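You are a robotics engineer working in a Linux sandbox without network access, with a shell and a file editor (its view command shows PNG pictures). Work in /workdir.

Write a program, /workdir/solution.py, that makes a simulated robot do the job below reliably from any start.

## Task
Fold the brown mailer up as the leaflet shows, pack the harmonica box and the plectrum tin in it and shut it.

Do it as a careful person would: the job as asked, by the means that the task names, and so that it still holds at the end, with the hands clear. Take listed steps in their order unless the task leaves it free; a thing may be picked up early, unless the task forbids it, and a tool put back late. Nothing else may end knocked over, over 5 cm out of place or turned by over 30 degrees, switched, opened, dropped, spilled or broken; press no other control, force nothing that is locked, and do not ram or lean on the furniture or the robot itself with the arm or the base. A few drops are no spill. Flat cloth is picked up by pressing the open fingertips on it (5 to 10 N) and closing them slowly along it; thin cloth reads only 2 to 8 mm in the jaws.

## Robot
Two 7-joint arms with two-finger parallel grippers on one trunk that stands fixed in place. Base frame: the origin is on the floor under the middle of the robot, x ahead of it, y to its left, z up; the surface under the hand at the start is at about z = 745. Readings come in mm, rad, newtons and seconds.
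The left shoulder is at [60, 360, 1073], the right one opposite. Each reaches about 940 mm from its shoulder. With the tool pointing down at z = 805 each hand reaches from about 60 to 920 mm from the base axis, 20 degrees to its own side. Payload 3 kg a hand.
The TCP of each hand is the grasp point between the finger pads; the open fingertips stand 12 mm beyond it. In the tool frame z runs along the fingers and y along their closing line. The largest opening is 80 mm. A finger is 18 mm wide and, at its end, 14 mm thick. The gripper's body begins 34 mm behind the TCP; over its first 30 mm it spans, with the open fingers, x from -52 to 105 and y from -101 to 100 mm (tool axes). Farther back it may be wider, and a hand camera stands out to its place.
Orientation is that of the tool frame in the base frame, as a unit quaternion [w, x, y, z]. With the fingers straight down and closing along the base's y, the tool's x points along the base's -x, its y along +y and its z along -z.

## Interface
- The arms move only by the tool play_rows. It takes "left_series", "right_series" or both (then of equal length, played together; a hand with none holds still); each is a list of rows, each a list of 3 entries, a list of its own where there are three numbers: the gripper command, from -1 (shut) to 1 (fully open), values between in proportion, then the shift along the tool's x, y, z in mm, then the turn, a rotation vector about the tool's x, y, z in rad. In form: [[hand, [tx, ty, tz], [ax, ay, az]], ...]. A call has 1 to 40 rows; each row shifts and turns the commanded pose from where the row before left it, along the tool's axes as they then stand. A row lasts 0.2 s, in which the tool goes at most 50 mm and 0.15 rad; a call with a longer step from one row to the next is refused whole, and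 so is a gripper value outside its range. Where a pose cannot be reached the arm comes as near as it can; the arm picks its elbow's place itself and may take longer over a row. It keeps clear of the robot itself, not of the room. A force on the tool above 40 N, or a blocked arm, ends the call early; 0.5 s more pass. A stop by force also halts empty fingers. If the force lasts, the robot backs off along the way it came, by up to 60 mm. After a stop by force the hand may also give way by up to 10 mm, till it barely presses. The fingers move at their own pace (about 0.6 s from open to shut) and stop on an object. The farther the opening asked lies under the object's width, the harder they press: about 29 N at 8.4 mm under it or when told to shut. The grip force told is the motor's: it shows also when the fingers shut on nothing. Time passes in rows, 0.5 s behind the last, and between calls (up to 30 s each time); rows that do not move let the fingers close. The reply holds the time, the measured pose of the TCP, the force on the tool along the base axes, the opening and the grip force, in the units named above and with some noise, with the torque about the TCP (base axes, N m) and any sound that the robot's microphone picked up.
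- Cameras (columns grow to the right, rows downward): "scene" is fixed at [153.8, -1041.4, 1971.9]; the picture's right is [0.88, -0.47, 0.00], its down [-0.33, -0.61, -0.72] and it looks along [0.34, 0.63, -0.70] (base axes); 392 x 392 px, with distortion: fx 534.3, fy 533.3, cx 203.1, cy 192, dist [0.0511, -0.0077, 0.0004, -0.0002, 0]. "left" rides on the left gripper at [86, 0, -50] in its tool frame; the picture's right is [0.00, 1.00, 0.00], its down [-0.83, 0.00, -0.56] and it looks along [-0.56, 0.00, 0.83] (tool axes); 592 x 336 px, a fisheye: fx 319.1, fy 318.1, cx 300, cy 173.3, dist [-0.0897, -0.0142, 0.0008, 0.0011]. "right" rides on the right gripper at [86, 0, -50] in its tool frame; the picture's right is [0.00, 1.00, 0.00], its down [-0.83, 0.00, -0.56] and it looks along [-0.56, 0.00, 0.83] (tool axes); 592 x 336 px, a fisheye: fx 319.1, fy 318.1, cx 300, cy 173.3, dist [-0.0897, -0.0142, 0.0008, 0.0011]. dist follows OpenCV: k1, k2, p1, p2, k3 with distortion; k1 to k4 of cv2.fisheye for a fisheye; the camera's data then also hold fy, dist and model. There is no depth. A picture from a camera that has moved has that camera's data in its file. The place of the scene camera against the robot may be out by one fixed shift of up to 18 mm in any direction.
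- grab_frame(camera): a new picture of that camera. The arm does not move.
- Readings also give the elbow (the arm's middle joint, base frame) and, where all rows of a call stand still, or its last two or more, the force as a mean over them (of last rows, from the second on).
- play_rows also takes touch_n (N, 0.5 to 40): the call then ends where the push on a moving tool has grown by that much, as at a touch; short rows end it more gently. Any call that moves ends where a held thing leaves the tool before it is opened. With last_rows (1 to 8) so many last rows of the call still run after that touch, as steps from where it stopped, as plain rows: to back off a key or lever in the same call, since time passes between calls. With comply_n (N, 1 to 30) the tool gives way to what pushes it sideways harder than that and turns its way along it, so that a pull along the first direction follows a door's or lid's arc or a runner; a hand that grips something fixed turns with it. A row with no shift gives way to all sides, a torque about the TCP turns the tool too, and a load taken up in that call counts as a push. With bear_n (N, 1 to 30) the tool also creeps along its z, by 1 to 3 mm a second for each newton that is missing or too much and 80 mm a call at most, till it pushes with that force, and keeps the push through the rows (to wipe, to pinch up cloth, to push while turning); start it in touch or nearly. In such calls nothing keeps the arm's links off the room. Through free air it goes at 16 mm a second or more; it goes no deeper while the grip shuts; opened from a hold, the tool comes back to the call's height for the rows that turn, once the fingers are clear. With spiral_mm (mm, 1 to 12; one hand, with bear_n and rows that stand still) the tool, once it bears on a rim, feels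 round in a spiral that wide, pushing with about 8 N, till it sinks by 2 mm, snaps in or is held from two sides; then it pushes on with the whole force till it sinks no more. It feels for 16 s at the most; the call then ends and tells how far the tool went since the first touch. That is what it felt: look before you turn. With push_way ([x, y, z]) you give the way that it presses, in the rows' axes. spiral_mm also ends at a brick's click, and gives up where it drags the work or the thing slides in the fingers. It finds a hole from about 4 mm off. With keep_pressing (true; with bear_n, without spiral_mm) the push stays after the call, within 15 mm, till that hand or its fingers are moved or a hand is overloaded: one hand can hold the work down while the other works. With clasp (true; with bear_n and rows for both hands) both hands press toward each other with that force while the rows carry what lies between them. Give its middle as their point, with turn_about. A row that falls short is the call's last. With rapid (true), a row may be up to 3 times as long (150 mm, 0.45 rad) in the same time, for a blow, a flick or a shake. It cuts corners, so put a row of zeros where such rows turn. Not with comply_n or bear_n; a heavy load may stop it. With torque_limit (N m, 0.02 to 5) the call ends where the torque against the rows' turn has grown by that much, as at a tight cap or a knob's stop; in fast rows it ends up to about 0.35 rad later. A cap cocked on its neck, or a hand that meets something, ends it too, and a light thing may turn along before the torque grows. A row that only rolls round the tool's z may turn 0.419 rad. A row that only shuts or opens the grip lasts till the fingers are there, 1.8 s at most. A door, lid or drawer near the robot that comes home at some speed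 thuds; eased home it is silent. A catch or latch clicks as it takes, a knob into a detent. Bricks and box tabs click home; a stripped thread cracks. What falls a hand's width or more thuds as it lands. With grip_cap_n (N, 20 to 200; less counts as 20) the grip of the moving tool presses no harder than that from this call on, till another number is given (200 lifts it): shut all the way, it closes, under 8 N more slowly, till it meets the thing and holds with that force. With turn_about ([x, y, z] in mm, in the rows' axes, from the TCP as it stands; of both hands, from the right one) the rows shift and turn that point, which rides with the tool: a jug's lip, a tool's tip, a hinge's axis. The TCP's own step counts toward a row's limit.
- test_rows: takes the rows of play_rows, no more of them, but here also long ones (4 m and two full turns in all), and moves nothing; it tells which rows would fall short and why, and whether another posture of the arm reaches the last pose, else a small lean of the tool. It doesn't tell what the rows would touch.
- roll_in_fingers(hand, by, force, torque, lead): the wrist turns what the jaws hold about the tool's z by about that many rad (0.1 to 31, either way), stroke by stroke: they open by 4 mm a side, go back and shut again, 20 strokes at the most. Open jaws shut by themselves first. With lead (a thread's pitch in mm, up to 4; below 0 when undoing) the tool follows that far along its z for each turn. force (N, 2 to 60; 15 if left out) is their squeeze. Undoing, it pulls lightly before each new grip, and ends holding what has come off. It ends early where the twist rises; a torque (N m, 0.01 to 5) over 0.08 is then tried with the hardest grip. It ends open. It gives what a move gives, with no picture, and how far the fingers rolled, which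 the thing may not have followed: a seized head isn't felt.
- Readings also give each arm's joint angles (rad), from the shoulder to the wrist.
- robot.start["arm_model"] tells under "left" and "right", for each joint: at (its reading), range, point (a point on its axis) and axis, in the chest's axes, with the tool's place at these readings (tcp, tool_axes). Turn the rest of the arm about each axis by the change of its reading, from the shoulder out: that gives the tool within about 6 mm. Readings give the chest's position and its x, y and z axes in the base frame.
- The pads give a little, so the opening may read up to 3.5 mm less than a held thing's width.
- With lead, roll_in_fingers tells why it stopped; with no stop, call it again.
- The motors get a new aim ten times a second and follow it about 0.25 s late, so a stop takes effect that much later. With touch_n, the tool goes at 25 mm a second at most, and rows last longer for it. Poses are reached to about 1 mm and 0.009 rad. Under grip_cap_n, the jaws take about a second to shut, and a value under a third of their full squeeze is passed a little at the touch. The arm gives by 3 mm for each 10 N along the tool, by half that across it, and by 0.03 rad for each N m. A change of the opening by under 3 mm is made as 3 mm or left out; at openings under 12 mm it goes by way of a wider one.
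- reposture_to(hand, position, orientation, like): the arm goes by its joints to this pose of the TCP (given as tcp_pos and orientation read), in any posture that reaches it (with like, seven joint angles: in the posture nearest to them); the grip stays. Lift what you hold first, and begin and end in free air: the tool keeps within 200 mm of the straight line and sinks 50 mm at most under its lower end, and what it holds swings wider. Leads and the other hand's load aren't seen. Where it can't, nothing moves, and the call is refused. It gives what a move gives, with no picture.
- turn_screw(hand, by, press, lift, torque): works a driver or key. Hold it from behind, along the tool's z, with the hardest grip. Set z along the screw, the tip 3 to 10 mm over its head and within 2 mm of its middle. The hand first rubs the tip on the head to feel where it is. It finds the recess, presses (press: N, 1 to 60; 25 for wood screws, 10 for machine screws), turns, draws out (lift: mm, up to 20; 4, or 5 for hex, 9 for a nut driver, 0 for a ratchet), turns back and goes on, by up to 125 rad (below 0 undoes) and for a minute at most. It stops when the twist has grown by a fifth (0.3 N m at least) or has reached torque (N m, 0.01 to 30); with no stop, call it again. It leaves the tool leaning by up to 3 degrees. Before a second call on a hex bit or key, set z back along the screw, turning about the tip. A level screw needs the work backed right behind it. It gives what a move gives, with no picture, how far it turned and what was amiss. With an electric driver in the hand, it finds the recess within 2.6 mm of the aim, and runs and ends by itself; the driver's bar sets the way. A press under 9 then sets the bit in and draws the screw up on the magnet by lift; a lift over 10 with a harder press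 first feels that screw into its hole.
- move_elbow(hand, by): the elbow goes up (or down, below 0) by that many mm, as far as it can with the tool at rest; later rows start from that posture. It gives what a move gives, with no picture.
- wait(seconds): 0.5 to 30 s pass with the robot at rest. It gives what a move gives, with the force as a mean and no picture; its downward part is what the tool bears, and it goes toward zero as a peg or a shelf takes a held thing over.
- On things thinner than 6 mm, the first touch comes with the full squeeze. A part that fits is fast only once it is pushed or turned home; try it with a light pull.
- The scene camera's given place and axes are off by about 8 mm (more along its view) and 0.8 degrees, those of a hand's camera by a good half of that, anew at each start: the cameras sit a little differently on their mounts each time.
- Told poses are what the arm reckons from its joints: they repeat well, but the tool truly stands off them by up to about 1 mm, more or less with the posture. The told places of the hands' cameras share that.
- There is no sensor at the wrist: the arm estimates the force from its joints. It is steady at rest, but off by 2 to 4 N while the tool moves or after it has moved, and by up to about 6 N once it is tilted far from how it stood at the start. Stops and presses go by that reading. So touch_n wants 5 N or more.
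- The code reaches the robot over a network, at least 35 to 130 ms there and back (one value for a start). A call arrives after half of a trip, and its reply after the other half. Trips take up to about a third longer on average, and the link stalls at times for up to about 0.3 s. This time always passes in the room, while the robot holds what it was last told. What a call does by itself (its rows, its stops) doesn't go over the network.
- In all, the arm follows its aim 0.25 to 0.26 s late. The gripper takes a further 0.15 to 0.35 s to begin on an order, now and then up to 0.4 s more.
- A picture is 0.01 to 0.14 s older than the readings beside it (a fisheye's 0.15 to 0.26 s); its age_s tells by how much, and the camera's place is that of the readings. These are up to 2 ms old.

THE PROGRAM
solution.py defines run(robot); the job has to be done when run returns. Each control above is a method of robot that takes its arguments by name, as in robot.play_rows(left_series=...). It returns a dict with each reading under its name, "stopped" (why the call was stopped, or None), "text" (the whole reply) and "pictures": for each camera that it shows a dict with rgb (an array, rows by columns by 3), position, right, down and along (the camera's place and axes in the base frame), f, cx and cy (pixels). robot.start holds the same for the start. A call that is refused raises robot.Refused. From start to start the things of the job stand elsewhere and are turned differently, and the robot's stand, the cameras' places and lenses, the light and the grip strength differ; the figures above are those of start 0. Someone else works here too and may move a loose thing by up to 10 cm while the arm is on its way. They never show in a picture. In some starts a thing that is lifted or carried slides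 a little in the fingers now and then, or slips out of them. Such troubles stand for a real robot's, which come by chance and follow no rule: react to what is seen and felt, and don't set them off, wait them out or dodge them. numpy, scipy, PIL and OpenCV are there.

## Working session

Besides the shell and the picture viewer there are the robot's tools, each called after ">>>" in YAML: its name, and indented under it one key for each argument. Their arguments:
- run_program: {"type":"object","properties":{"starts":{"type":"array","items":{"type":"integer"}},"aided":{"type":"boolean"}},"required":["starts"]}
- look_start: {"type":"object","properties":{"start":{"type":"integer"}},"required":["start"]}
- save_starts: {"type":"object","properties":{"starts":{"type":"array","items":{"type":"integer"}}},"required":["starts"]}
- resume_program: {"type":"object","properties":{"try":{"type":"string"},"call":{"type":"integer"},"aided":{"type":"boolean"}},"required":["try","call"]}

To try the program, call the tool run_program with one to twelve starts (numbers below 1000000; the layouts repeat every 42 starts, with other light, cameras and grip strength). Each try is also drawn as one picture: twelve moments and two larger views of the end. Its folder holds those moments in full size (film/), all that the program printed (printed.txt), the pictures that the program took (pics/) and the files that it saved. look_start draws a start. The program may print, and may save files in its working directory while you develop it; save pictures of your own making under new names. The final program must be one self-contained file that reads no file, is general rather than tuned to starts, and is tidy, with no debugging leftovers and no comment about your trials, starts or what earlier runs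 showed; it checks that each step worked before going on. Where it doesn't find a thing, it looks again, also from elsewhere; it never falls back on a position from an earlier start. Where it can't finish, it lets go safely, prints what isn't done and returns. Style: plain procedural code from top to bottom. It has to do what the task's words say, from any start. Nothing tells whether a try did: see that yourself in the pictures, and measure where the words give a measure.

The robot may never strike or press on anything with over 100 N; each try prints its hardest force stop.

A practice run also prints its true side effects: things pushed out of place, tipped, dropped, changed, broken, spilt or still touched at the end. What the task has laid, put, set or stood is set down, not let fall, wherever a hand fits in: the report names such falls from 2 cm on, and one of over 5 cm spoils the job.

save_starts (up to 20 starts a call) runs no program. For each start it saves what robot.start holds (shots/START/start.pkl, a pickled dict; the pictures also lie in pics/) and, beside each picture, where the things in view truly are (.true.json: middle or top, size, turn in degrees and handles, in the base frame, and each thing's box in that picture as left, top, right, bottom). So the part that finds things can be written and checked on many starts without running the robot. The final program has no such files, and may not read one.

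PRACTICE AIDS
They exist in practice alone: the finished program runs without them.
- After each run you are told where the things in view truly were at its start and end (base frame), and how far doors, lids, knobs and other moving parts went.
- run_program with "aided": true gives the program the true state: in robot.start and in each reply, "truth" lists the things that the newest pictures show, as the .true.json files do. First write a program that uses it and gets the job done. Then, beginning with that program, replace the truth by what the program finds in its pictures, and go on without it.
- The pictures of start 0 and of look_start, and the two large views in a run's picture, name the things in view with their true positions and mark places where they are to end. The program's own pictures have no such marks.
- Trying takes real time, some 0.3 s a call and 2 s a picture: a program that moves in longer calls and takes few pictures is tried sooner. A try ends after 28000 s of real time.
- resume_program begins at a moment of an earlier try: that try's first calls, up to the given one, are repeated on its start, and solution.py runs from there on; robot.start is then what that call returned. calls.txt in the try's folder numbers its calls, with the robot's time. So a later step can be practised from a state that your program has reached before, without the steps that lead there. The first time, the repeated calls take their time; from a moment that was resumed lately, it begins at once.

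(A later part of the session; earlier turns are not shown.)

```bash
cd /workdir && ls && wc -l p/*.py && cat p/1_base.py
```

```text
__pycache__
an
dev.py
dry.py
gd.py
geo.py
go
kin.py
layouts.pkl
leaflets.pkl
lg
mk
oris.pkl
p
pics
post.py
post2.py
rc
runs
shots
solution.py
srch.py
srch2.py
srch3.py
start0
sweep.py
t1.py
tables.pkl
v
vt.py
x
  217 p/1_base.py
  285 p/2_sight.py
  310 p/3_layout.py
  369 p/4_fold.py
  179 p/5_pack.py
 1360 total
"""Fold the brown mailer, pack the harmonica box and the plectrum tin in it, and shut it.

Lengths are in mm and angles in degrees. Moves are given in the mailer's frame: the origin lies on
the table under the middle of its floor, X points to its right wall, Y to its lid and Z up. Each
step is written for the right side, where the right hand is the worker and the left the holder;
S.side = -1 mirrors it. A step that fails raises RuntimeError.
"""
from types import SimpleNamespace

import cv2
import numpy as np
from scipy.spatial.transform import Rotation

TABLE = 745.0
HANDS = ("left", "right")
ROW_TIME = 0.2
STIFFNESS = 2.7                                     # N for each mm that a hand is aimed into a thing
ELBOW_UP = [0.1, 0.15, 0.1, 2.0, 0.0, 1.0, 0.2]     # the usual posture of an arm
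ELBOW_OUT = [-0.8, 0.8, 1.0, 2.3, -0.8, 0.8, 0.7]   # one that keeps the two wrists apart
ELBOW_IN = [-1.4, -0.9, 1.5, 2.4, 1.0, 1.1, -0.5]   # one that lets the hand lean outward near the trunk
FINGERTIPS = (0, 0, 12)                             # points of the tool frame
TCP = (0, 0, 0)
FINGER = 13.2                                       # thickness of a fingertip

S = SimpleNamespace()                               # what is known of the robot and the things


# ---------------------------------------------------------------- geometry

def cos_sin(degrees):
    return np.cos(np.radians(degrees)), np.sin(np.radians(degrees))


def wrap(degrees, period=360):
    return (degrees + period / 2) % period - period / 2


def spin(axis, degrees):
    """Rotation matrix about a unit vector."""
    x, y, z = axis
    cross = np.array([[0, -z, y], [z, 0, -x], [-y, x, 0]], float)
    c, s = cos_sin(degrees)
    return np.eye(3) + s * cross + (1 - c) * cross @ cross


def rx(degrees):
    return spin((1, 0, 0), degrees)


def ry(degrees):
    return spin((0, 1, 0), degrees)


def rz(degrees):
    return spin((0, 0, 1), degrees)


def aim(azimuth, pitch=0, roll=0):
    """Tool axes with the fingers down and the camera toward the azimuth.

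    Pitch leans the hand's body toward the camera, roll along the closing line.
    """
    return rz(azimuth) @ np.diag([1.0, -1, -1]) @ ry(-pitch) @ rx(roll)


def set_frame(x, y, yaw):
    S.origin, S.yaw, S.axes = np.array([x, y, TABLE]), yaw, rz(yaw)


def local(x, y):
    """A place on the table in the frame of the present step."""
    return (S.axes.T @ (np.array([x, y, TABLE]) - S.origin))[:2] * [S.side, 1]


# ---------------------------------------------------------------- moving the hands

def worker():
    return "right" if S.side > 0 else "left"


def holder():
    return "left" if S.side > 0 else "right"


def at(place, axes, point=FINGERTIPS, jaw=None, speed=None):
    """Waypoint that brings a point of the tool to a place; the jaws open to `jaw` on the way."""
    mirror = np.diag([S.side, 1, 1])
    tcp = S.origin + S.axes @ mirror @ (np.array(place, float) - axes @ point)
    return dict(tcp=tcp, axes=S.axes @ mirror @ axes @ np.diag([1, S.side, 1]), jaw=jaw, speed=speed)


def by(hand, shift=(0, 0, 0), jaw=None, speed=None):
    """Waypoint at a shift from where the hand is aimed now."""
    now = S.aimed[hand]
    tcp = now["tcp"] + S.axes @ (np.array(shift, float) * [S.side, 1, 1])
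    return dict(tcp=tcp, axes=now["axes"], jaw=jaw, speed=speed)


def mirrored(point):
    """The same waypoint for the other hand, on the mailer's other side."""
    mirror = S.axes @ np.diag([-1, 1, 1]) @ S.axes.T
    return dict(point, tcp=S.origin + mirror @ (point["tcp"] - S.origin),
                axes=mirror @ point["axes"] @ np.diag([1, -1, 1]))


def measured(hand):
    axes = Rotation.from_quat(np.roll(S.reading[hand + "_orientation"], -1)).as_matrix()
    return dict(tcp=np.array(S.reading[hand + "_tcp_pos"], float), axes=axes)


def opening(hand):
    return S.reading[hand + "_grip_width"]


def load(hand):
    """How hard the hand presses down."""
    return S.reading[hand + "_wrist_force"][2]


def note(reply):
    S.reading = reply
    S.clicks += str(reply.get("heard")).count("click")


def count_rows(hand, path, speed):
    """How many rows each leg of a path takes."""
    counts, last = [], S.aimed[hand]
    for point in path:
        stride = (point["speed"] or speed) * ROW_TIME
        shift = np.linalg.norm(point["tcp"] - last["tcp"])
        turn = Rotation.from_matrix(last["axes"].T @ point["axes"]).magnitude()
        counts.append(max(1, int(np.ceil(max(shift / stride, turn / min(0.14, stride / 150)) - 1e-6))))
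        last = point
    return counts


def make_rows(hand, path, counts):
    rows = []
    for point, count in zip(path, counts):
        last = S.aimed[hand]
        if point["jaw"] is not None:
            S.jaw[hand] = float(point["jaw"])
        shift = (point["tcp"] - last["tcp"]) / count
        turn = Rotation.from_matrix(last["axes"].T @ point["axes"]).as_rotvec() / count
        for i in range(count):
            axes = last["axes"] @ Rotation.from_rotvec(turn * i).as_matrix()
            rows.append([S.jaw[hand] / 40 - 1, (axes.T @ shift).tolist(), turn.tolist()])
        S.aimed[hand] = dict(tcp=point["tcp"], axes=point["axes"])
    return rows


def move(work=None, hold=None, speed=200, rest=0, may_stop=False, **options):
    """Take the worker and the holder along their waypoints, then stand still for `rest` rows.

    Paths with equally many waypoints keep in step. Returns whether the end was reached.
    """
    paths = {hand: [path] if isinstance(path, dict) else path
             for hand, path in ((worker(), work), (holder(), hold)) if path}
    counts = {hand: count_rows(hand, path, speed) for hand, path in paths.items()}
    if len(counts) == 2 and len(counts["left"]) == len(counts["right"]):
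        counts = dict.fromkeys(HANDS, np.maximum(counts["left"], counts["right"]))
    rows = {hand: make_rows(hand, path, counts[hand]) for hand, path in paths.items()}
    total = max(map(len, rows.values())) + rest
    for hand in rows:
        rows[hand] += [[S.jaw[hand] / 40 - 1, [0, 0, 0], [0, 0, 0]]] * (total - len(rows[hand]))
    for first in range(0, total, 40):
        note(S.robot.play_rows(**{hand + "_series": rows[hand][first:first + 40] for hand in rows}, **options))
        if S.reading["stopped"] or any("out of reach" in key for key in S.reading):
            for hand in rows:
                S.aimed[hand] = measured(hand)
            if may_stop:
                return False
            raise RuntimeError("a move was cut short: %s" % (S.reading["stopped"] or "out of reach"))
    return True


def settle(hand):
    """With the hand at rest in free air, drop any offset between its aim and its place."""
    now, aimed = measured(hand), S.aimed[hand]
    if np.linalg.norm(now["tcp"] - aimed["tcp"]) > 1.5:
        aimed["tcp"] = now["tcp"]
    if Rotation.from_matrix(now["axes"].T @ aimed["axes"]).magnitude() > 0.02:
        aimed["axes"] = now["axes"]


def reposture(hand, point, posture):
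    """Go to a waypoint in free air and arrive in about that posture."""
    orientation = np.roll(Rotation.from_matrix(point["axes"]).as_quat(), 1)
    note(S.robot.reposture_to(hand=hand, position=point["tcp"].tolist(),
                              orientation=orientation.tolist(), like=posture))
    S.aimed[hand] = dict(tcp=point["tcp"], axes=point["axes"])
    settle(hand)


def bear_down(force):
    """Lower the holder from 7 mm above the card until it presses on it with the force, and stay."""
    hand = holder()
    free = load(hand)
    move(hold=by(hand, (0, 0, -7 - 0.6 * force / STIFFNESS)), speed=10, rest=2)
    for _ in range(3):
        missing = force - (load(hand) - free)
        if abs(missing) < 2.5:
            return
        move(hold=by(hand, (0, 0, -np.clip(missing / STIFFNESS, -3, 3))), speed=8, rest=2)
    if abs(force - (load(hand) - free)) > 6:
        raise RuntimeError("the holding hand does not bear on the mailer")


def begin(robot):
    S.robot, S.reading, S.clicks, S.side = robot, robot.start, 0, 1
    S.aimed = {hand: measured(hand) for hand in HANDS}
    S.jaw = dict.fromkeys(HANDS, 80.0)
    S.green, S.mount = {}, dict.fromkeys(HANDS, np.zeros(6))
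    S.items, S.carried, S.holding = {}, None, False
    set_frame(500, 0, -90)
```

```bash
cd /workdir && cat p/2_sight.py
```

```text
# ---------------------------------------------------------------- the shapes of the things

def rectangle(x0, x1, y0, y1):
    return [(x0, y0), (x1, y0), (x1, y1), (x0, y1)]


def mailer_panels():
    """The flat blank: each panel's parent, a point and the axis of its crease, and its outline."""
    ear = [(85, 59.5), (136, 59.5), (136, 101), (112, 116), (85, 116)]
    wing = [(77, 122), (95, 127), (112, 142), (130, 168), (130, 203), (77, 222)]
    tuck = [(-72, 229.5), (72, 229.5), (72, 270), (66, 280), (56, 286), (-56, 286), (-66, 280), (-72, 270)]
    panels = {
        "floor": (None, None, None, rectangle(-88, 88, -56.5, 56.5)),
        "front": ("floor", (0, -56.5, 0), (-1, 0, 0), rectangle(-85, 85, -119, -56.5)),
        "back": ("floor", (0, 56.5, 0), (1, 0, 0), rectangle(-85, 85, 56.5, 120)),
        "lid": ("back", (0, 120, 0), (1, 0, 0), rectangle(-77, 77, 120, 229.5)),
        "tuck": ("lid", (0, 229.5, 0), (1, 0, 0), tuck),
    }
    for side, sign in (("right ", 1), ("left ", -1)):
        for name, parent, crease, outline in (
                ("front ear", "front", 85, [(x, -y) for x, y in ear]),
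                ("back ear", "back", 85, ear),
                ("wing", "lid", 77, wing),
                ("outer", "floor", 88, rectangle(88, 151.5, -58, 58)),
                ("top", side + "outer", 151.5, rectangle(151.5, 158, -53, 53)),
                ("inner", side + "top", 158, [(158, -53), (218.3, -50), (218.3, 50), (158, 53)])):
            panels[side + name] = (parent, (sign * crease, 0, 0), (0, -sign, 0),
                                   [(sign * x, y) for x, y in outline])
    return panels


def face(corners):
    """The edges of a convex face, repeated to make eight."""
    corners = np.array(corners, float)
    return np.resize(np.stack([corners, np.roll(corners, -1, 0)], 1), (8, 2, 3))


def slab(length, width, top, bottom):
    foot = rectangle(-length / 2, length / 2, -width / 2, width / 2)
    sides = [face([(*a, bottom), (*b, bottom), (*b, top), (*a, top)]) for a, b in zip(foot, foot[1:] + foot[:1])]
    return np.array(sides + [face([(*corner, top) for corner in foot])])


PANELS = mailer_panels()
PANEL_FACES = {name: np.array([face([(x, y, z) for x, y in panel[3]]) for z in (-1.5, 1.5)])
               for name, panel in PANELS.items()}
TIN, HARMONICA = "plectrum tin", "harmonica box"
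SIZES = {TIN: (79, 51, 19), HARMONICA: (105, 34, 22)}
ITEM_FACES = {TIN: slab(*SIZES[TIN], 10), HARMONICA: slab(*SIZES[HARMONICA], 20)}   # the coloured parts


def faces_of(name, state):
    """The faces of a thing in the base frame. The mailer's state holds the angle of each crease."""
    if name in SIZES:
        faces = ITEM_FACES[name] + [0, 0, state.get("z", 0)]
    else:
        tipped = rx(-state.get("tip", 0))
        poses = {"floor": (tipped, [0, 56.5, 1.5] - tipped @ [0, 56.5, 0])}
        for panel, (parent, point, axis, _) in PANELS.items():
            if parent:
                axes, origin = poses[parent]
                folded = axes @ spin(axis, state.get(panel, 0))
                poses[panel] = (folded, origin + (axes - folded) @ point)
        faces = np.concatenate([PANEL_FACES[panel] @ axes.T + origin for panel, (axes, origin) in poses.items()])
    return faces @ rz(state["yaw"]).T + [state["x"], state["y"], TABLE]


# ---------------------------------------------------------------- pictures

# Colours as (log red/green, log green/blue) against the table's own, and how far they may stray.
COLOURS = {"table": ((0, 0), 0.08), "mailer": ((0.33, 0.16), 0.10),
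           TIN: ((0.9, 0.15), 0.36), HARMONICA: ((-0.11, -0.38), 0.15)}
CELL = 4
GRID = np.stack(np.meshgrid(np.arange(160, 1080, CELL), np.arange(-720, 720, CELL), indexing="ij"), -1)


def make_view(hand, picture):
    """A picture with its colours sorted. A camera's first picture tells how it shows the green table."""
    logs = np.log(cv2.GaussianBlur(picture["rgb"].astype(np.float32), (0, 0), 0.8) + 4)
    chroma = logs[..., :2] - logs[..., 1:]
    lit = logs.mean(2) > 3
    if hand not in S.green:
        tints = chroma[lit & (chroma[..., 0] < 0)]
        S.green[hand] = np.percentile(tints, [30, 50], axis=0).diagonal()
        for radius in (0.15, 0.1, 0.06, 0.06):
            S.green[hand] = np.median(tints[np.linalg.norm(tints - S.green[hand], axis=1) < radius], 0)
    chroma = chroma - S.green[hand]
    masks = {name: lit & (np.linalg.norm(chroma - colour, axis=2) < radius)
             for name, (colour, radius) in COLOURS.items()}
    return dict(picture, hand=hand, chroma=chroma, masks=masks)


def shoot(hand):
    return make_view(hand, S.robot.grab_frame(camera=hand)["pictures"][hand])


def camera(view, mount=None):
    """The place and axes of a view's camera, corrected for how it sits on its mount."""
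    mount = S.mount[view["hand"]] if mount is None else mount
    axes = np.column_stack([view["right"], view["down"], view["along"]])
    return view["position"] + axes @ mount[:3], axes @ rx(mount[3]) @ ry(mount[4]) @ rz(mount[5])


def fisheye(view, angle):
    return angle * np.polyval([*view["dist"][3::-1], 1], angle ** 2)


def pixels_of(view, points):
    eye, axes = camera(view)
    x, y, z = np.moveaxis((points - eye) @ axes, -1, 0)
    radius = np.hypot(x, y) + 1e-9
    scale = fisheye(view, np.minimum(np.arctan2(radius, z), 1.35)) / radius
    return x * scale * view["f"] + view["cx"], y * scale * view["fy"] + view["cy"]


def rays_of(view, pixels):
    """Unit rays through (column, row) pixels, in the camera's axes."""
    flat = (pixels - [view["cx"], view["cy"]]) / [view["f"], view["fy"]]
    radius = np.linalg.norm(flat, axis=1) + 1e-9
    angles = np.linspace(0, 1.35, 200)
    angle = np.interp(radius, fisheye(view, angles), angles)
    return np.column_stack([flat * (np.sin(angle) / radius)[:, None], np.cos(angle)])


def plan_view(views, name, height, grid=GRID):
    """The cells of a grid in which a view shows the colour at that height."""
    points = np.dstack([grid, np.full(grid.shape[:2], TABLE + height)])
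    seen = np.zeros(grid.shape[:2], bool)
    for view in views:
        columns, rows = np.float32(pixels_of(view, points))
        seen |= cv2.remap(view["masks"][name].astype(np.uint8), columns, rows, cv2.INTER_NEAREST) > 0
    return seen


def grow(mask, cells):
    return cv2.dilate(mask.astype(np.uint8), cv2.getStructuringElement(cv2.MORPH_ELLIPSE, (2 * cells + 1,) * 2)) > 0


def shrink(mask, cells):
    return ~grow(~mask, cells)


def blobs(mask):
    """The connected parts of a mask, largest first."""
    count, labels, stats, _ = cv2.connectedComponentsWithStats(mask.astype(np.uint8))
    return [labels == 1 + i for i in np.argsort(-stats[1:count, cv2.CC_STAT_AREA])[:4]]


def samples(view, name, centre, reach):
    """Rays near a place that meet the thing (+1), its outline (0) or the ground about it (-1)."""
    colour = np.array(COLOURS[name][0])
    score = view["chroma"] @ colour / (colour @ colour) - 0.55
    thing = shrink(view["masks"][name], 1)
    ground = shrink(view["masks"]["table"] | view["masks"]["mailer"] & (name in SIZES), 1)
    border = grow(thing, 4) & grow(ground, 4)
    outline = []
    for down, right in ((0, 1), (1, 0)):
        after = np.roll(score, (-down, -right), (0, 1))
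        rows, columns = np.nonzero(border & (score * after < 0))
        part = score[rows, columns] / (score - after)[rows, columns]
        outline.append(np.column_stack([columns + right * part, rows + down * part]))
    eye, axes = camera(view)
    toward = (np.array([*centre, TABLE + 10]) - eye) @ axes
    groups = []
    for pixels, most in ((np.argwhere(thing)[:, ::-1], 150), (np.vstack(outline), 450), (np.argwhere(ground)[:, ::-1], 300)):
        rays = rays_of(view, pixels)
        rays = rays[np.linalg.norm(np.cross(rays, toward), axis=1) < reach]
        groups.append(np.random.default_rng(0).permutation(rays)[:most])
    return view, np.vstack(groups), np.repeat([1, 0, -1], [len(rays) for rays in groups])


def misfits(faces, sampled, mounts=None):
    """By how many pixels each sample disagrees with the silhouette of the faces."""
    errors = []
    for view, rays, labels in sampled:
        eye, axes = camera(view, mounts[view["hand"]] if mounts else None)
        edges = (faces - eye) @ axes
        normals = np.cross(edges[:, :, 0], edges[:, :, 1])
        inward = np.where(np.sum(normals[:, 0] * edges.mean((1, 2)), 1) < 0, -1, 1)
        normals *= inward[:, None, None] / np.linalg.norm(normals, axis=2, keepdims=True)
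        outside = -(normals @ rays.T).min(1).max(0) * view["f"]
        errors.append(np.where(labels == 0, outside, np.maximum(labels * outside, 0)))
    return np.concatenate(errors)


def badness(errors, scale):
    return np.mean(errors ** 2 / (errors ** 2 + scale ** 2))


def solve(errors_at, start, spread, scales):
    """Robust least squares from coarse to fine, drawn toward the start by its spread."""
    values, prior = start.copy(), np.diag(1 / spread ** 2)
    for scale in scales:
        errors = errors_at(values)
        slopes = np.array([errors_at(values + step) - errors for step in 0.05 * np.eye(len(values))]) / 0.05
        weighted = slopes / (2 * scale * (1 + (errors / scale) ** 2)) ** 2
        values -= np.linalg.solve(weighted @ slopes.T + prior, weighted @ errors + prior @ (values - start))
    return values


def fit(name, guess, spread, sampled, coarse=15):
    """The state near a guess that suits the samples best, and the share of its outline that they miss."""
    def errors_at(values):
        return misfits(faces_of(name, {**guess, **dict(zip(spread, values))}), sampled)

    values = solve(errors_at, np.array([guess.get(key, 0) for key in spread], float),
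                   np.array(list(spread.values()), float), np.geomspace(coarse, 1.2, 12))
    errors, labels = errors_at(values), np.concatenate([labels for _, _, labels in sampled])
    wrong = np.sum(np.abs(errors[labels >= 0]) > 3) + np.sum(errors[labels < 0] > 3)
    return {**guess, **dict(zip(spread, values))}, wrong / max(np.sum(labels >= 0), 1) + (np.sum(labels == 0) < 25)


def best_fit(name, guesses, spread, sampled):
    """Fit from the likeliest of many guesses."""
    ranked = sorted(guesses, key=lambda guess: badness(misfits(faces_of(name, guess), sampled), 12))
    return min((fit(name, guess, spread, sampled) for guess in ranked[:3]), key=lambda result: result[1])


def find_item(name, views, z=0):
    """The state of the tin or the harmonica box, or None if the views do not show it."""
    length, width, height = SIZES[name]
    found = []
    for blob in blobs(shrink(grow(plan_view(views, name, z + height) & S.top, 2), 3)):
        x, y = GRID[blob].mean(0)
        if 0.25 < blob.sum() * CELL ** 2 / (length * width) < 2.5:
            guesses = [dict(x=x, y=y, z=z, yaw=yaw) for yaw in range(0, 180, 15)]
            sampled = [samples(view, name, (x, y), 85) for view in views]
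            found.append(best_fit(name, guesses, dict(x=30, y=30, yaw=30), sampled))
    state, missed = min(found, key=lambda result: result[1], default=(None, 1))
    return state if missed < 0.4 else None


def find_blank(views):
    """The state of the flat blank, or None if the views do not show it."""
    for blob in blobs(shrink(plan_view(views, "mailer", 3), 2))[:1]:
        middle = GRID[blob].mean(0)
        guesses = []
        for yaw in range(-180, 180, 10):
            x, y = middle - rz(yaw)[:2, 1] * 55
            guesses.append(dict(x=x, y=y, yaw=yaw))
        sampled = [samples(view, "mailer", middle, 270) for view in views]
        state, missed = best_fit("mailer", guesses, dict(x=40, y=40, yaw=15), sampled)
        if missed < 0.6:
            return state
    return None


def calibrate(views, blank):
    """Work out how each camera sits on its hand from views of the blank taken from different sides."""
    sampled = [samples(view, "mailer", (blank["x"], blank["y"]), 300) for view in views]

    def errors_at(values):
        return misfits(faces_of("mailer", dict(zip(("x", "y", "yaw"), values))), sampled,
                       dict(left=values[3:9], right=values[9:]))

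    values = solve(errors_at, np.r_[blank["x"], blank["y"], blank["yaw"], np.zeros(12)],
                   np.r_[20, 20, 5, [4, 4, 4, 0.5, 0.5, 0.5] * 2], np.geomspace(10, 0.8, 14))
    S.mount = dict(left=values[3:9], right=values[9:])
    return dict(zip(("x", "y", "yaw"), values))


def track(views, changed):
    """Bring the mailer's state up to date. `changed` gives the range of each angle that is in doubt."""
    def scan(state, sampled):
        for key, (low, high) in changed.items():
            options = [{**state, key: angle} for angle in np.arange(low, high + 1, 5.0)]
            state = min(options, key=lambda option: badness(misfits(faces_of("mailer", option), sampled), 6)
                        + 2e-5 * abs(option[key] - S.mailer.get(key, 0)))
        return state

    spread = {**dict.fromkeys(list(PANELS)[1:], 4), **dict.fromkeys(changed, 12), "x": 8, "y": 8, "yaw": 3}
    sampled = [samples(view, "mailer", (S.mailer["x"], S.mailer["y"]), 330) for view in views]
    state, missed = fit("mailer", scan(S.mailer, sampled), spread, sampled, 8)
    if missed > 0.25:
        shifts = range(-100, 101, 25)
        guesses = [{**S.mailer, "x": S.mailer["x"] + x, "y": S.mailer["y"] + y, "yaw": S.mailer["yaw"] + yaw}
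                   for x in shifts for y in shifts for yaw in (-15, 0, 15)]
        moved, _ = best_fit("mailer", guesses, dict(x=30, y=30, yaw=15), sampled)
        state, missed = min((state, missed), fit("mailer", scan(moved, sampled), spread, sampled, 8),
                            key=lambda result: result[1])
    if missed < 0.4:
        S.mailer = state
    return missed < 0.4
```

```bash
cd /workdir && cat p/3_layout.py
```

```text
# ---------------------------------------------------------------- the table and what lies on it

# Where the hands and the blank pass low over the table during the work (X, X, Y, Y).
WORK_ZONES = ((-335, 335, -150, 130), (-375, 375, -45, 45), (-150, 150, 0, 295), (0, 235, 0, 260))
OVERHANG = 78               # the floor's middle lies this far from the table's edge when the front wall overhangs
NEAREST = 470               # nearer to the robot, the arms are too cramped to fold
SHOULDER = (60, 360)
REACH = 790                 # from the shoulder, with the fingers down
EDGE_BLUR = 3               # by this much the table's colour ends short of its edge
CORNER = (137.5, 58)        # the corner between an ear and a side wall


def cover(polygons):
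    """The cells of the grid under convex polygons, given by points in the base frame."""
    mask = np.zeros(GRID.shape[:2], np.uint8)
    for points in polygons:
        cells = (np.reshape(points, (-1, np.shape(points)[-1]))[:, :2] - GRID[0, 0]) / CELL
        cv2.fillConvexPoly(mask, cv2.convexHull(np.round(cells[:, ::-1]).astype(np.int32)), 1)
    return mask > 0


def placed(state, points):
    """Points of a thing's own frame in the base frame."""
    return np.array(points, float) @ rz(state["yaw"])[:2, :2].T + [state["x"], state["y"]]


def zones(state):
    return cover(placed(state, rectangle(*zone)) for zone in WORK_ZONES)


def footprint(name):
    return cover(faces_of(name, S.mailer if name == "mailer" else S.items[name]))


def shoot_both(place, axes):
    point = at(place, axes, jaw=80)
    move(point, mirrored(point), rest=2)
    for hand in HANDS:
        settle(hand)
    return [shoot(hand) for hand in HANDS]


def update_items(views):
    for name in SIZES:
        state = find_item(name, views)
        if state:
            S.items[name] = state


def survey():
    """Find the blank and the items, map the table, and choose the place to work at."""
    views = []
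    for x, y in ((500, 0), (560, 130), (560, -130)):
        set_frame(x, y, -90)
        views += shoot_both((170, -70, 370), aim(-100, -6)) + shoot_both((230, 60, 300), aim(5))
        blank = find_blank(views)
        if blank:
            S.mailer = calibrate(views, blank)
            green = plan_view(views, "table", 0)
            S.top = cover([GRID[green & blobs(shrink(green | footprint("mailer"), 1))[0]]])
            update_items(views)
            if len(S.items) == len(SIZES):
                break
    else:
        raise RuntimeError("the mailer, the tin or the harmonica box is not to be seen")
    strip = np.stack(np.meshgrid(np.arange(200, 600), np.arange(-250, 251, 10), indexing="ij"), -1)
    on_table = plan_view(views[2:4], "table", 0, strip)
    S.edge = np.percentile(strip[on_table.argmax(0), 0, 0][on_table.any(0)], 30) - EDGE_BLUR
    loose = grow(footprint("mailer"), 3) | grow(footprint(TIN) | footprint(HARMONICA), 9)
    S.clutter = grow(shrink(shrink(S.top, 2) & ~green & ~loose, 1), 1)

    def drawback(place):
        off_table = cover([placed(place, rectangle(-300, 300, 0, 130))]) & ~S.top
        return ((grow(zones(place), 2) & S.clutter).sum() + off_table.sum() / 5
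                + abs(place["y"]) / 20 + abs(place["x"] - 480) / 20)

    S.place = min((dict(x=max(S.edge + depth, NEAREST), y=y, yaw=-90)
                   for depth in range(90, 171, 10) for y in range(-120, 121, 10)), key=drawback)


def look_at_blank():
    """Look at the flat blank and the items with both hands."""
    for x, y, height in ((S.mailer["x"], S.mailer["y"], 300), (520, 0, 380)):
        set_frame(np.clip(x, 440, 600), np.clip(y, -120, 120), -90)
        views = shoot_both((190, -30, height), aim(-30))
        update_items(views)
        blank = find_blank(views)
        if blank:
            S.mailer = blank
            return
    raise RuntimeError("the flat mailer is not to be seen")


# ---------------------------------------------------------------- picking up and setting down

def cramped(name):
    """Whether the item lies too far away for an upright hand, or too near a big thing."""
    item = S.items[name]
    body = cover([placed(item, rectangle(-29, 29, -101, 101))])
    far = np.hypot(item["x"] - SHOULDER[0], abs(item["y"]) - SHOULDER[1]) > REACH
    return far or (body & grow(shrink(S.clutter, 10), 10)).any()


def over_item(state, height, lean=0, **options):
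    """Waypoint above an item with the jaws across it. A leaning hand takes it by its near end."""
    azimuth = wrap((state["yaw"] - S.yaw) * S.side + 80, 180) - 80
    x, y = local(state["x"], state["y"]) + 1.5 * lean * np.array(cos_sin(azimuth))
    return at((x, y, height), aim(azimuth, lean), **options)


def has_item(name):
    return 15 < opening(worker()) < SIZES[name][1] + 8


def seek(name):
    """Look for an item from high above with the worker, at one place after another."""
    for x, y in ((260, 40), (200, 180), (150, -60)):
        move(at((x, y, 330), aim(-50), jaw=80), rest=2)
        state = find_item(name, [shoot(worker())])
        if state:
            S.items[name] = state
            return
    raise RuntimeError("the %s is not to be seen" % name)


def pick(name, height, lean=0):
    """Take an item with the worker's fingertips at a height, after a last look from right above it."""
    hand = worker()
    for _ in range(6):
        was = S.items[name]
        move(over_item(was, 130, lean, jaw=80), rest=2)
        settle(hand)
        state = find_item(name, [shoot(hand)])
        if not state:
            seek(name)
            continue
        S.items[name] = state
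        if np.hypot(state["x"] - was["x"], state["y"] - was["y"]) > 20:
            continue
        move([over_item(state, 90, lean), over_item(state, 36, lean)], rest=1)
        if move(over_item(state, height, lean), speed=25, touch_n=8, may_stop=True):
            move(by(hand, jaw=0), rest=6, grip_cap_n=24, may_stop=True)
            if has_item(name):
                S.carried = name
                return
        move(by(hand, jaw=80), rest=3, grip_cap_n=200)
        move(by(hand, (0, 0, 90)))
    raise RuntimeError("the %s cannot be picked up" % name)


def carry(path, speed=150):
    """Move the carried item. Returns whether it is still in the hand."""
    arrived = move(path, speed=speed, rest=1, may_stop=True)
    if not arrived:
        move(by(worker()), rest=4, may_stop=True)
    if has_item(S.carried):
        return arrived or move(path[-1], speed=speed, rest=1)
    S.carried = None
    move([by(worker(), (0, 0, 60), jaw=80)], grip_cap_n=200)
    return False


def release(gap):
    move(by(worker(), jaw=min(80, opening(worker()) + gap)), rest=4, grip_cap_n=200)
    S.carried = None


def parking_spot(name, avoid):
    """The free spot beside the work place that lies nearest to the item, or None."""
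    length, width, _ = SIZES[name]
    item = S.items[name]
    taken = avoid | ~grow(S.top, 2) | footprint("mailer") | grow(footprint(TIN if name == HARMONICA else HARMONICA), 8)
    own = np.ones((int(width + 24) // CELL | 1, int(length + 24) // CELL | 1), np.uint8)
    hand = np.ones((212 // CELL | 1, 80 // CELL | 1), np.uint8)
    free = (cv2.dilate(taken.astype(np.uint8), own) | cv2.dilate(S.clutter.astype(np.uint8), own)
            | cv2.dilate(S.clutter.astype(np.uint8), hand)) == 0
    ahead, aside = np.moveaxis(GRID - [S.place["x"], S.place["y"]], -1, 0)
    free &= (ahead < 300) & (abs(aside) > 200) & (abs(aside) < 340)
    distance = np.linalg.norm(GRID - [item["x"], item["y"]], axis=2) + ahead + 300 * (aside * (item["y"] - S.place["y"]) < 0)
    return dict(zip("xy", GRID[free][distance[free].argmin()]), yaw=-90) if free.any() else None


def park(name, spot):
    """Carry an item low over the table to a spot and set it down there."""
    lean = 15 if cramped(name) else 0
    pick(name, 9, lean)
    if carry([by(worker(), (0, -2 * lean, 36)), over_item(spot, 45, lean), over_item(spot, 22, lean)]):
        move(over_item(spot, 8, lean), speed=20, touch_n=6, may_stop=True)
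        release(25)
        S.items[name] = spot
        move(by(worker(), (0, 0, 100)))


# ---------------------------------------------------------------- laying the blank straight

def between(start, end, part):
    return dict(x=start["x"] + part * (end["x"] - start["x"]), y=start["y"] + part * (end["y"] - start["y"]),
                yaw=start["yaw"] + part * wrap(end["yaw"] - start["yaw"]))


def swept(start, end):
    """The cells that the blank and the pushing fingers pass over."""
    states = [between(start, end, part) for part in np.linspace(0, 1, 9)]
    fingers = rectangle(-175, 175, -85, 85)
    return cover([*(placed(state, fingers) for state in states),
                  *(polygon for state in states for polygon in faces_of("mailer", state)[::2])])


def stroke_toward(start, goal):
    """As much of the way to the goal as two fingers in corners of the blank can push it at once.

    Returns the end state and, for the right and the left wall, whether the finger stands behind it
    (+1) or before it (-1).
    """
    turn = np.clip(wrap(goal["yaw"] - start["yaw"]), -50, 50)
    in_line = (24 - np.sign(turn) * start["yaw"]) % 180     # after this turn the arms would cross
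    if in_line > 10:
        turn = np.clip(turn, -in_line - 6, in_line + 6)
    axes = rz(start["yaw"] + turn / 2)[:2, :2]
    shift = axes.T @ [goal["x"] - start["x"], goal["y"] - start["y"]]
    swing = 150 * np.radians(abs(turn))
    if abs(turn) > 15 or abs(shift[1]) < swing and abs(shift[0]) < 1.3 * abs(turn):
        shift *= min(1, 1.3 * abs(turn) / (np.linalg.norm(shift) + 1e-9))
        corners = (-1, 1) if turn > 0 else (1, -1)
    elif shift[1] > abs(shift[0]):
        shift, corners = np.array([np.clip(shift[0], -shift[1] / 2, shift[1] / 2), max(shift[1], swing)]), (-1, -1)
    else:
        shift, corners = np.array([shift[0], min(shift[1], -swing)]), (1, 1)
    x, y = axes @ shift
    return dict(x=start["x"] + x, y=start["y"] + y, yaw=start["yaw"] + turn), corners


def plan_strokes(state):
    """The strokes that take the blank to the table's edge, with its front wall toward the robot."""
    goal = dict(S.place, x=S.edge + OVERHANG)
    turning = dict(S.place, x=S.edge + 165)
    strokes = []
    while len(strokes) < 8:
        turn = abs(wrap(goal["yaw"] - state["yaw"]))
        if turn < 2.5 and abs(state["x"] - goal["x"]) < 4 and abs(state["y"] - goal["y"]) < 15:
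            break
        end, corners = stroke_toward(state, turning if turn > 15 else goal)
        far = np.hypot(state["x"] - turning["x"], state["y"] - turning["y"]) > 25
        if turn > 15 and far and (grow(swept(state, end), 2) & S.clutter).any():
            end, corners = stroke_toward(state, dict(turning, yaw=state["yaw"]))
        strokes.append((state, end, corners))
        state = end
    return strokes


def push_blank(start, end, corners):
    """Set a shut hand on the table in each of two corners of the blank and push it along."""
    middle = between(start, end, 0.5)
    walls = sorted((1, -1), key=lambda wall: placed(middle, (wall * 150, corners[wall < 0] * 67))[1])
    axes = aim(180 - 90 * round(middle["yaw"] / 90))
    aside, along = CORNER + abs(axes @ (8.8, FINGER, 0))[:2]

    def fingers(state, gap, heights, speed=None):
        set_frame(state["x"], state["y"], state["yaw"])
        return [at((wall * (aside + max(gap - 1, 0)), corners[wall < 0] * (along + gap), height),
                   axes, jaw=0, speed=speed) for wall, height in zip(walls, heights)]

    def apart(state):
        """Raised hands, on their own sides of the table."""
        right, left = fingers(state, 8, (70, 70))
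        spread = np.array([0, max(0, 300 - left["tcp"][1] + right["tcp"][1]) / 2, 0])
        return [dict(right, tcp=right["tcp"] - spread), dict(left, tcp=left["tcp"] + spread)]

    def go(*pairs, **options):
        move([pair[0] for pair in pairs], [pair[1] for pair in pairs], **options)

    go(apart(start), fingers(start, 8, (35, 35)), fingers(start, 8, (8, 8), 80), rest=1)
    go(fingers(start, 8, (-2, -2), 12), rest=1)
    heights = [max(measured(hand)["tcp"][2] - FINGERTIPS[2] - TABLE, -0.7) + 0.4 for hand in (worker(), holder())]
    if max(heights) < 2.2:
        parts = np.linspace(0, 1, 2 + int(abs(end["yaw"] - start["yaw"]) / 6))
        go(fingers(start, 8, heights, 20), fingers(start, 1, heights, 30),
           *[fingers(between(start, end, part), 0, heights, 70) for part in parts],
           fingers(end, 0.1, heights, 0.5), fingers(end, 7, (3, 3), 40))
        start = end
    go(fingers(start, 8, (40, 40)), apart(start))


def lay_out():
    """Clear the items out of the way and push the blank to the table's edge."""
    parked = 0
    for _ in range(16):
        strokes = plan_strokes(S.mailer)
        needed = zones(S.place if strokes else dict(S.place, y=S.mailer["y"]))
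        passed = [swept(start, end) for start, end, _ in strokes]
        for name in SIZES:
            spot = None
            if parked < 6 and (cramped(name) or (footprint(name) & np.any([needed, *passed], 0)).any()):
                spot = parking_spot(name, np.any([needed, *passed], 0))
                if not spot and (footprint(name) & (passed[0] if strokes else needed)).any():
                    spot = parking_spot(name, passed[0] if strokes else needed)
            if spot:
                S.side = 1 if spot["y"] + S.items[name]["y"] < 0 else -1
                park(name, spot)
                S.side, parked = 1, parked + 1
                break
        else:
            if not strokes:
                set_frame(S.mailer["x"], S.mailer["y"], S.mailer["yaw"])
                return
            push_blank(*strokes[0])
        look_at_blank()
    raise RuntimeError("the blank cannot be laid straight")
```

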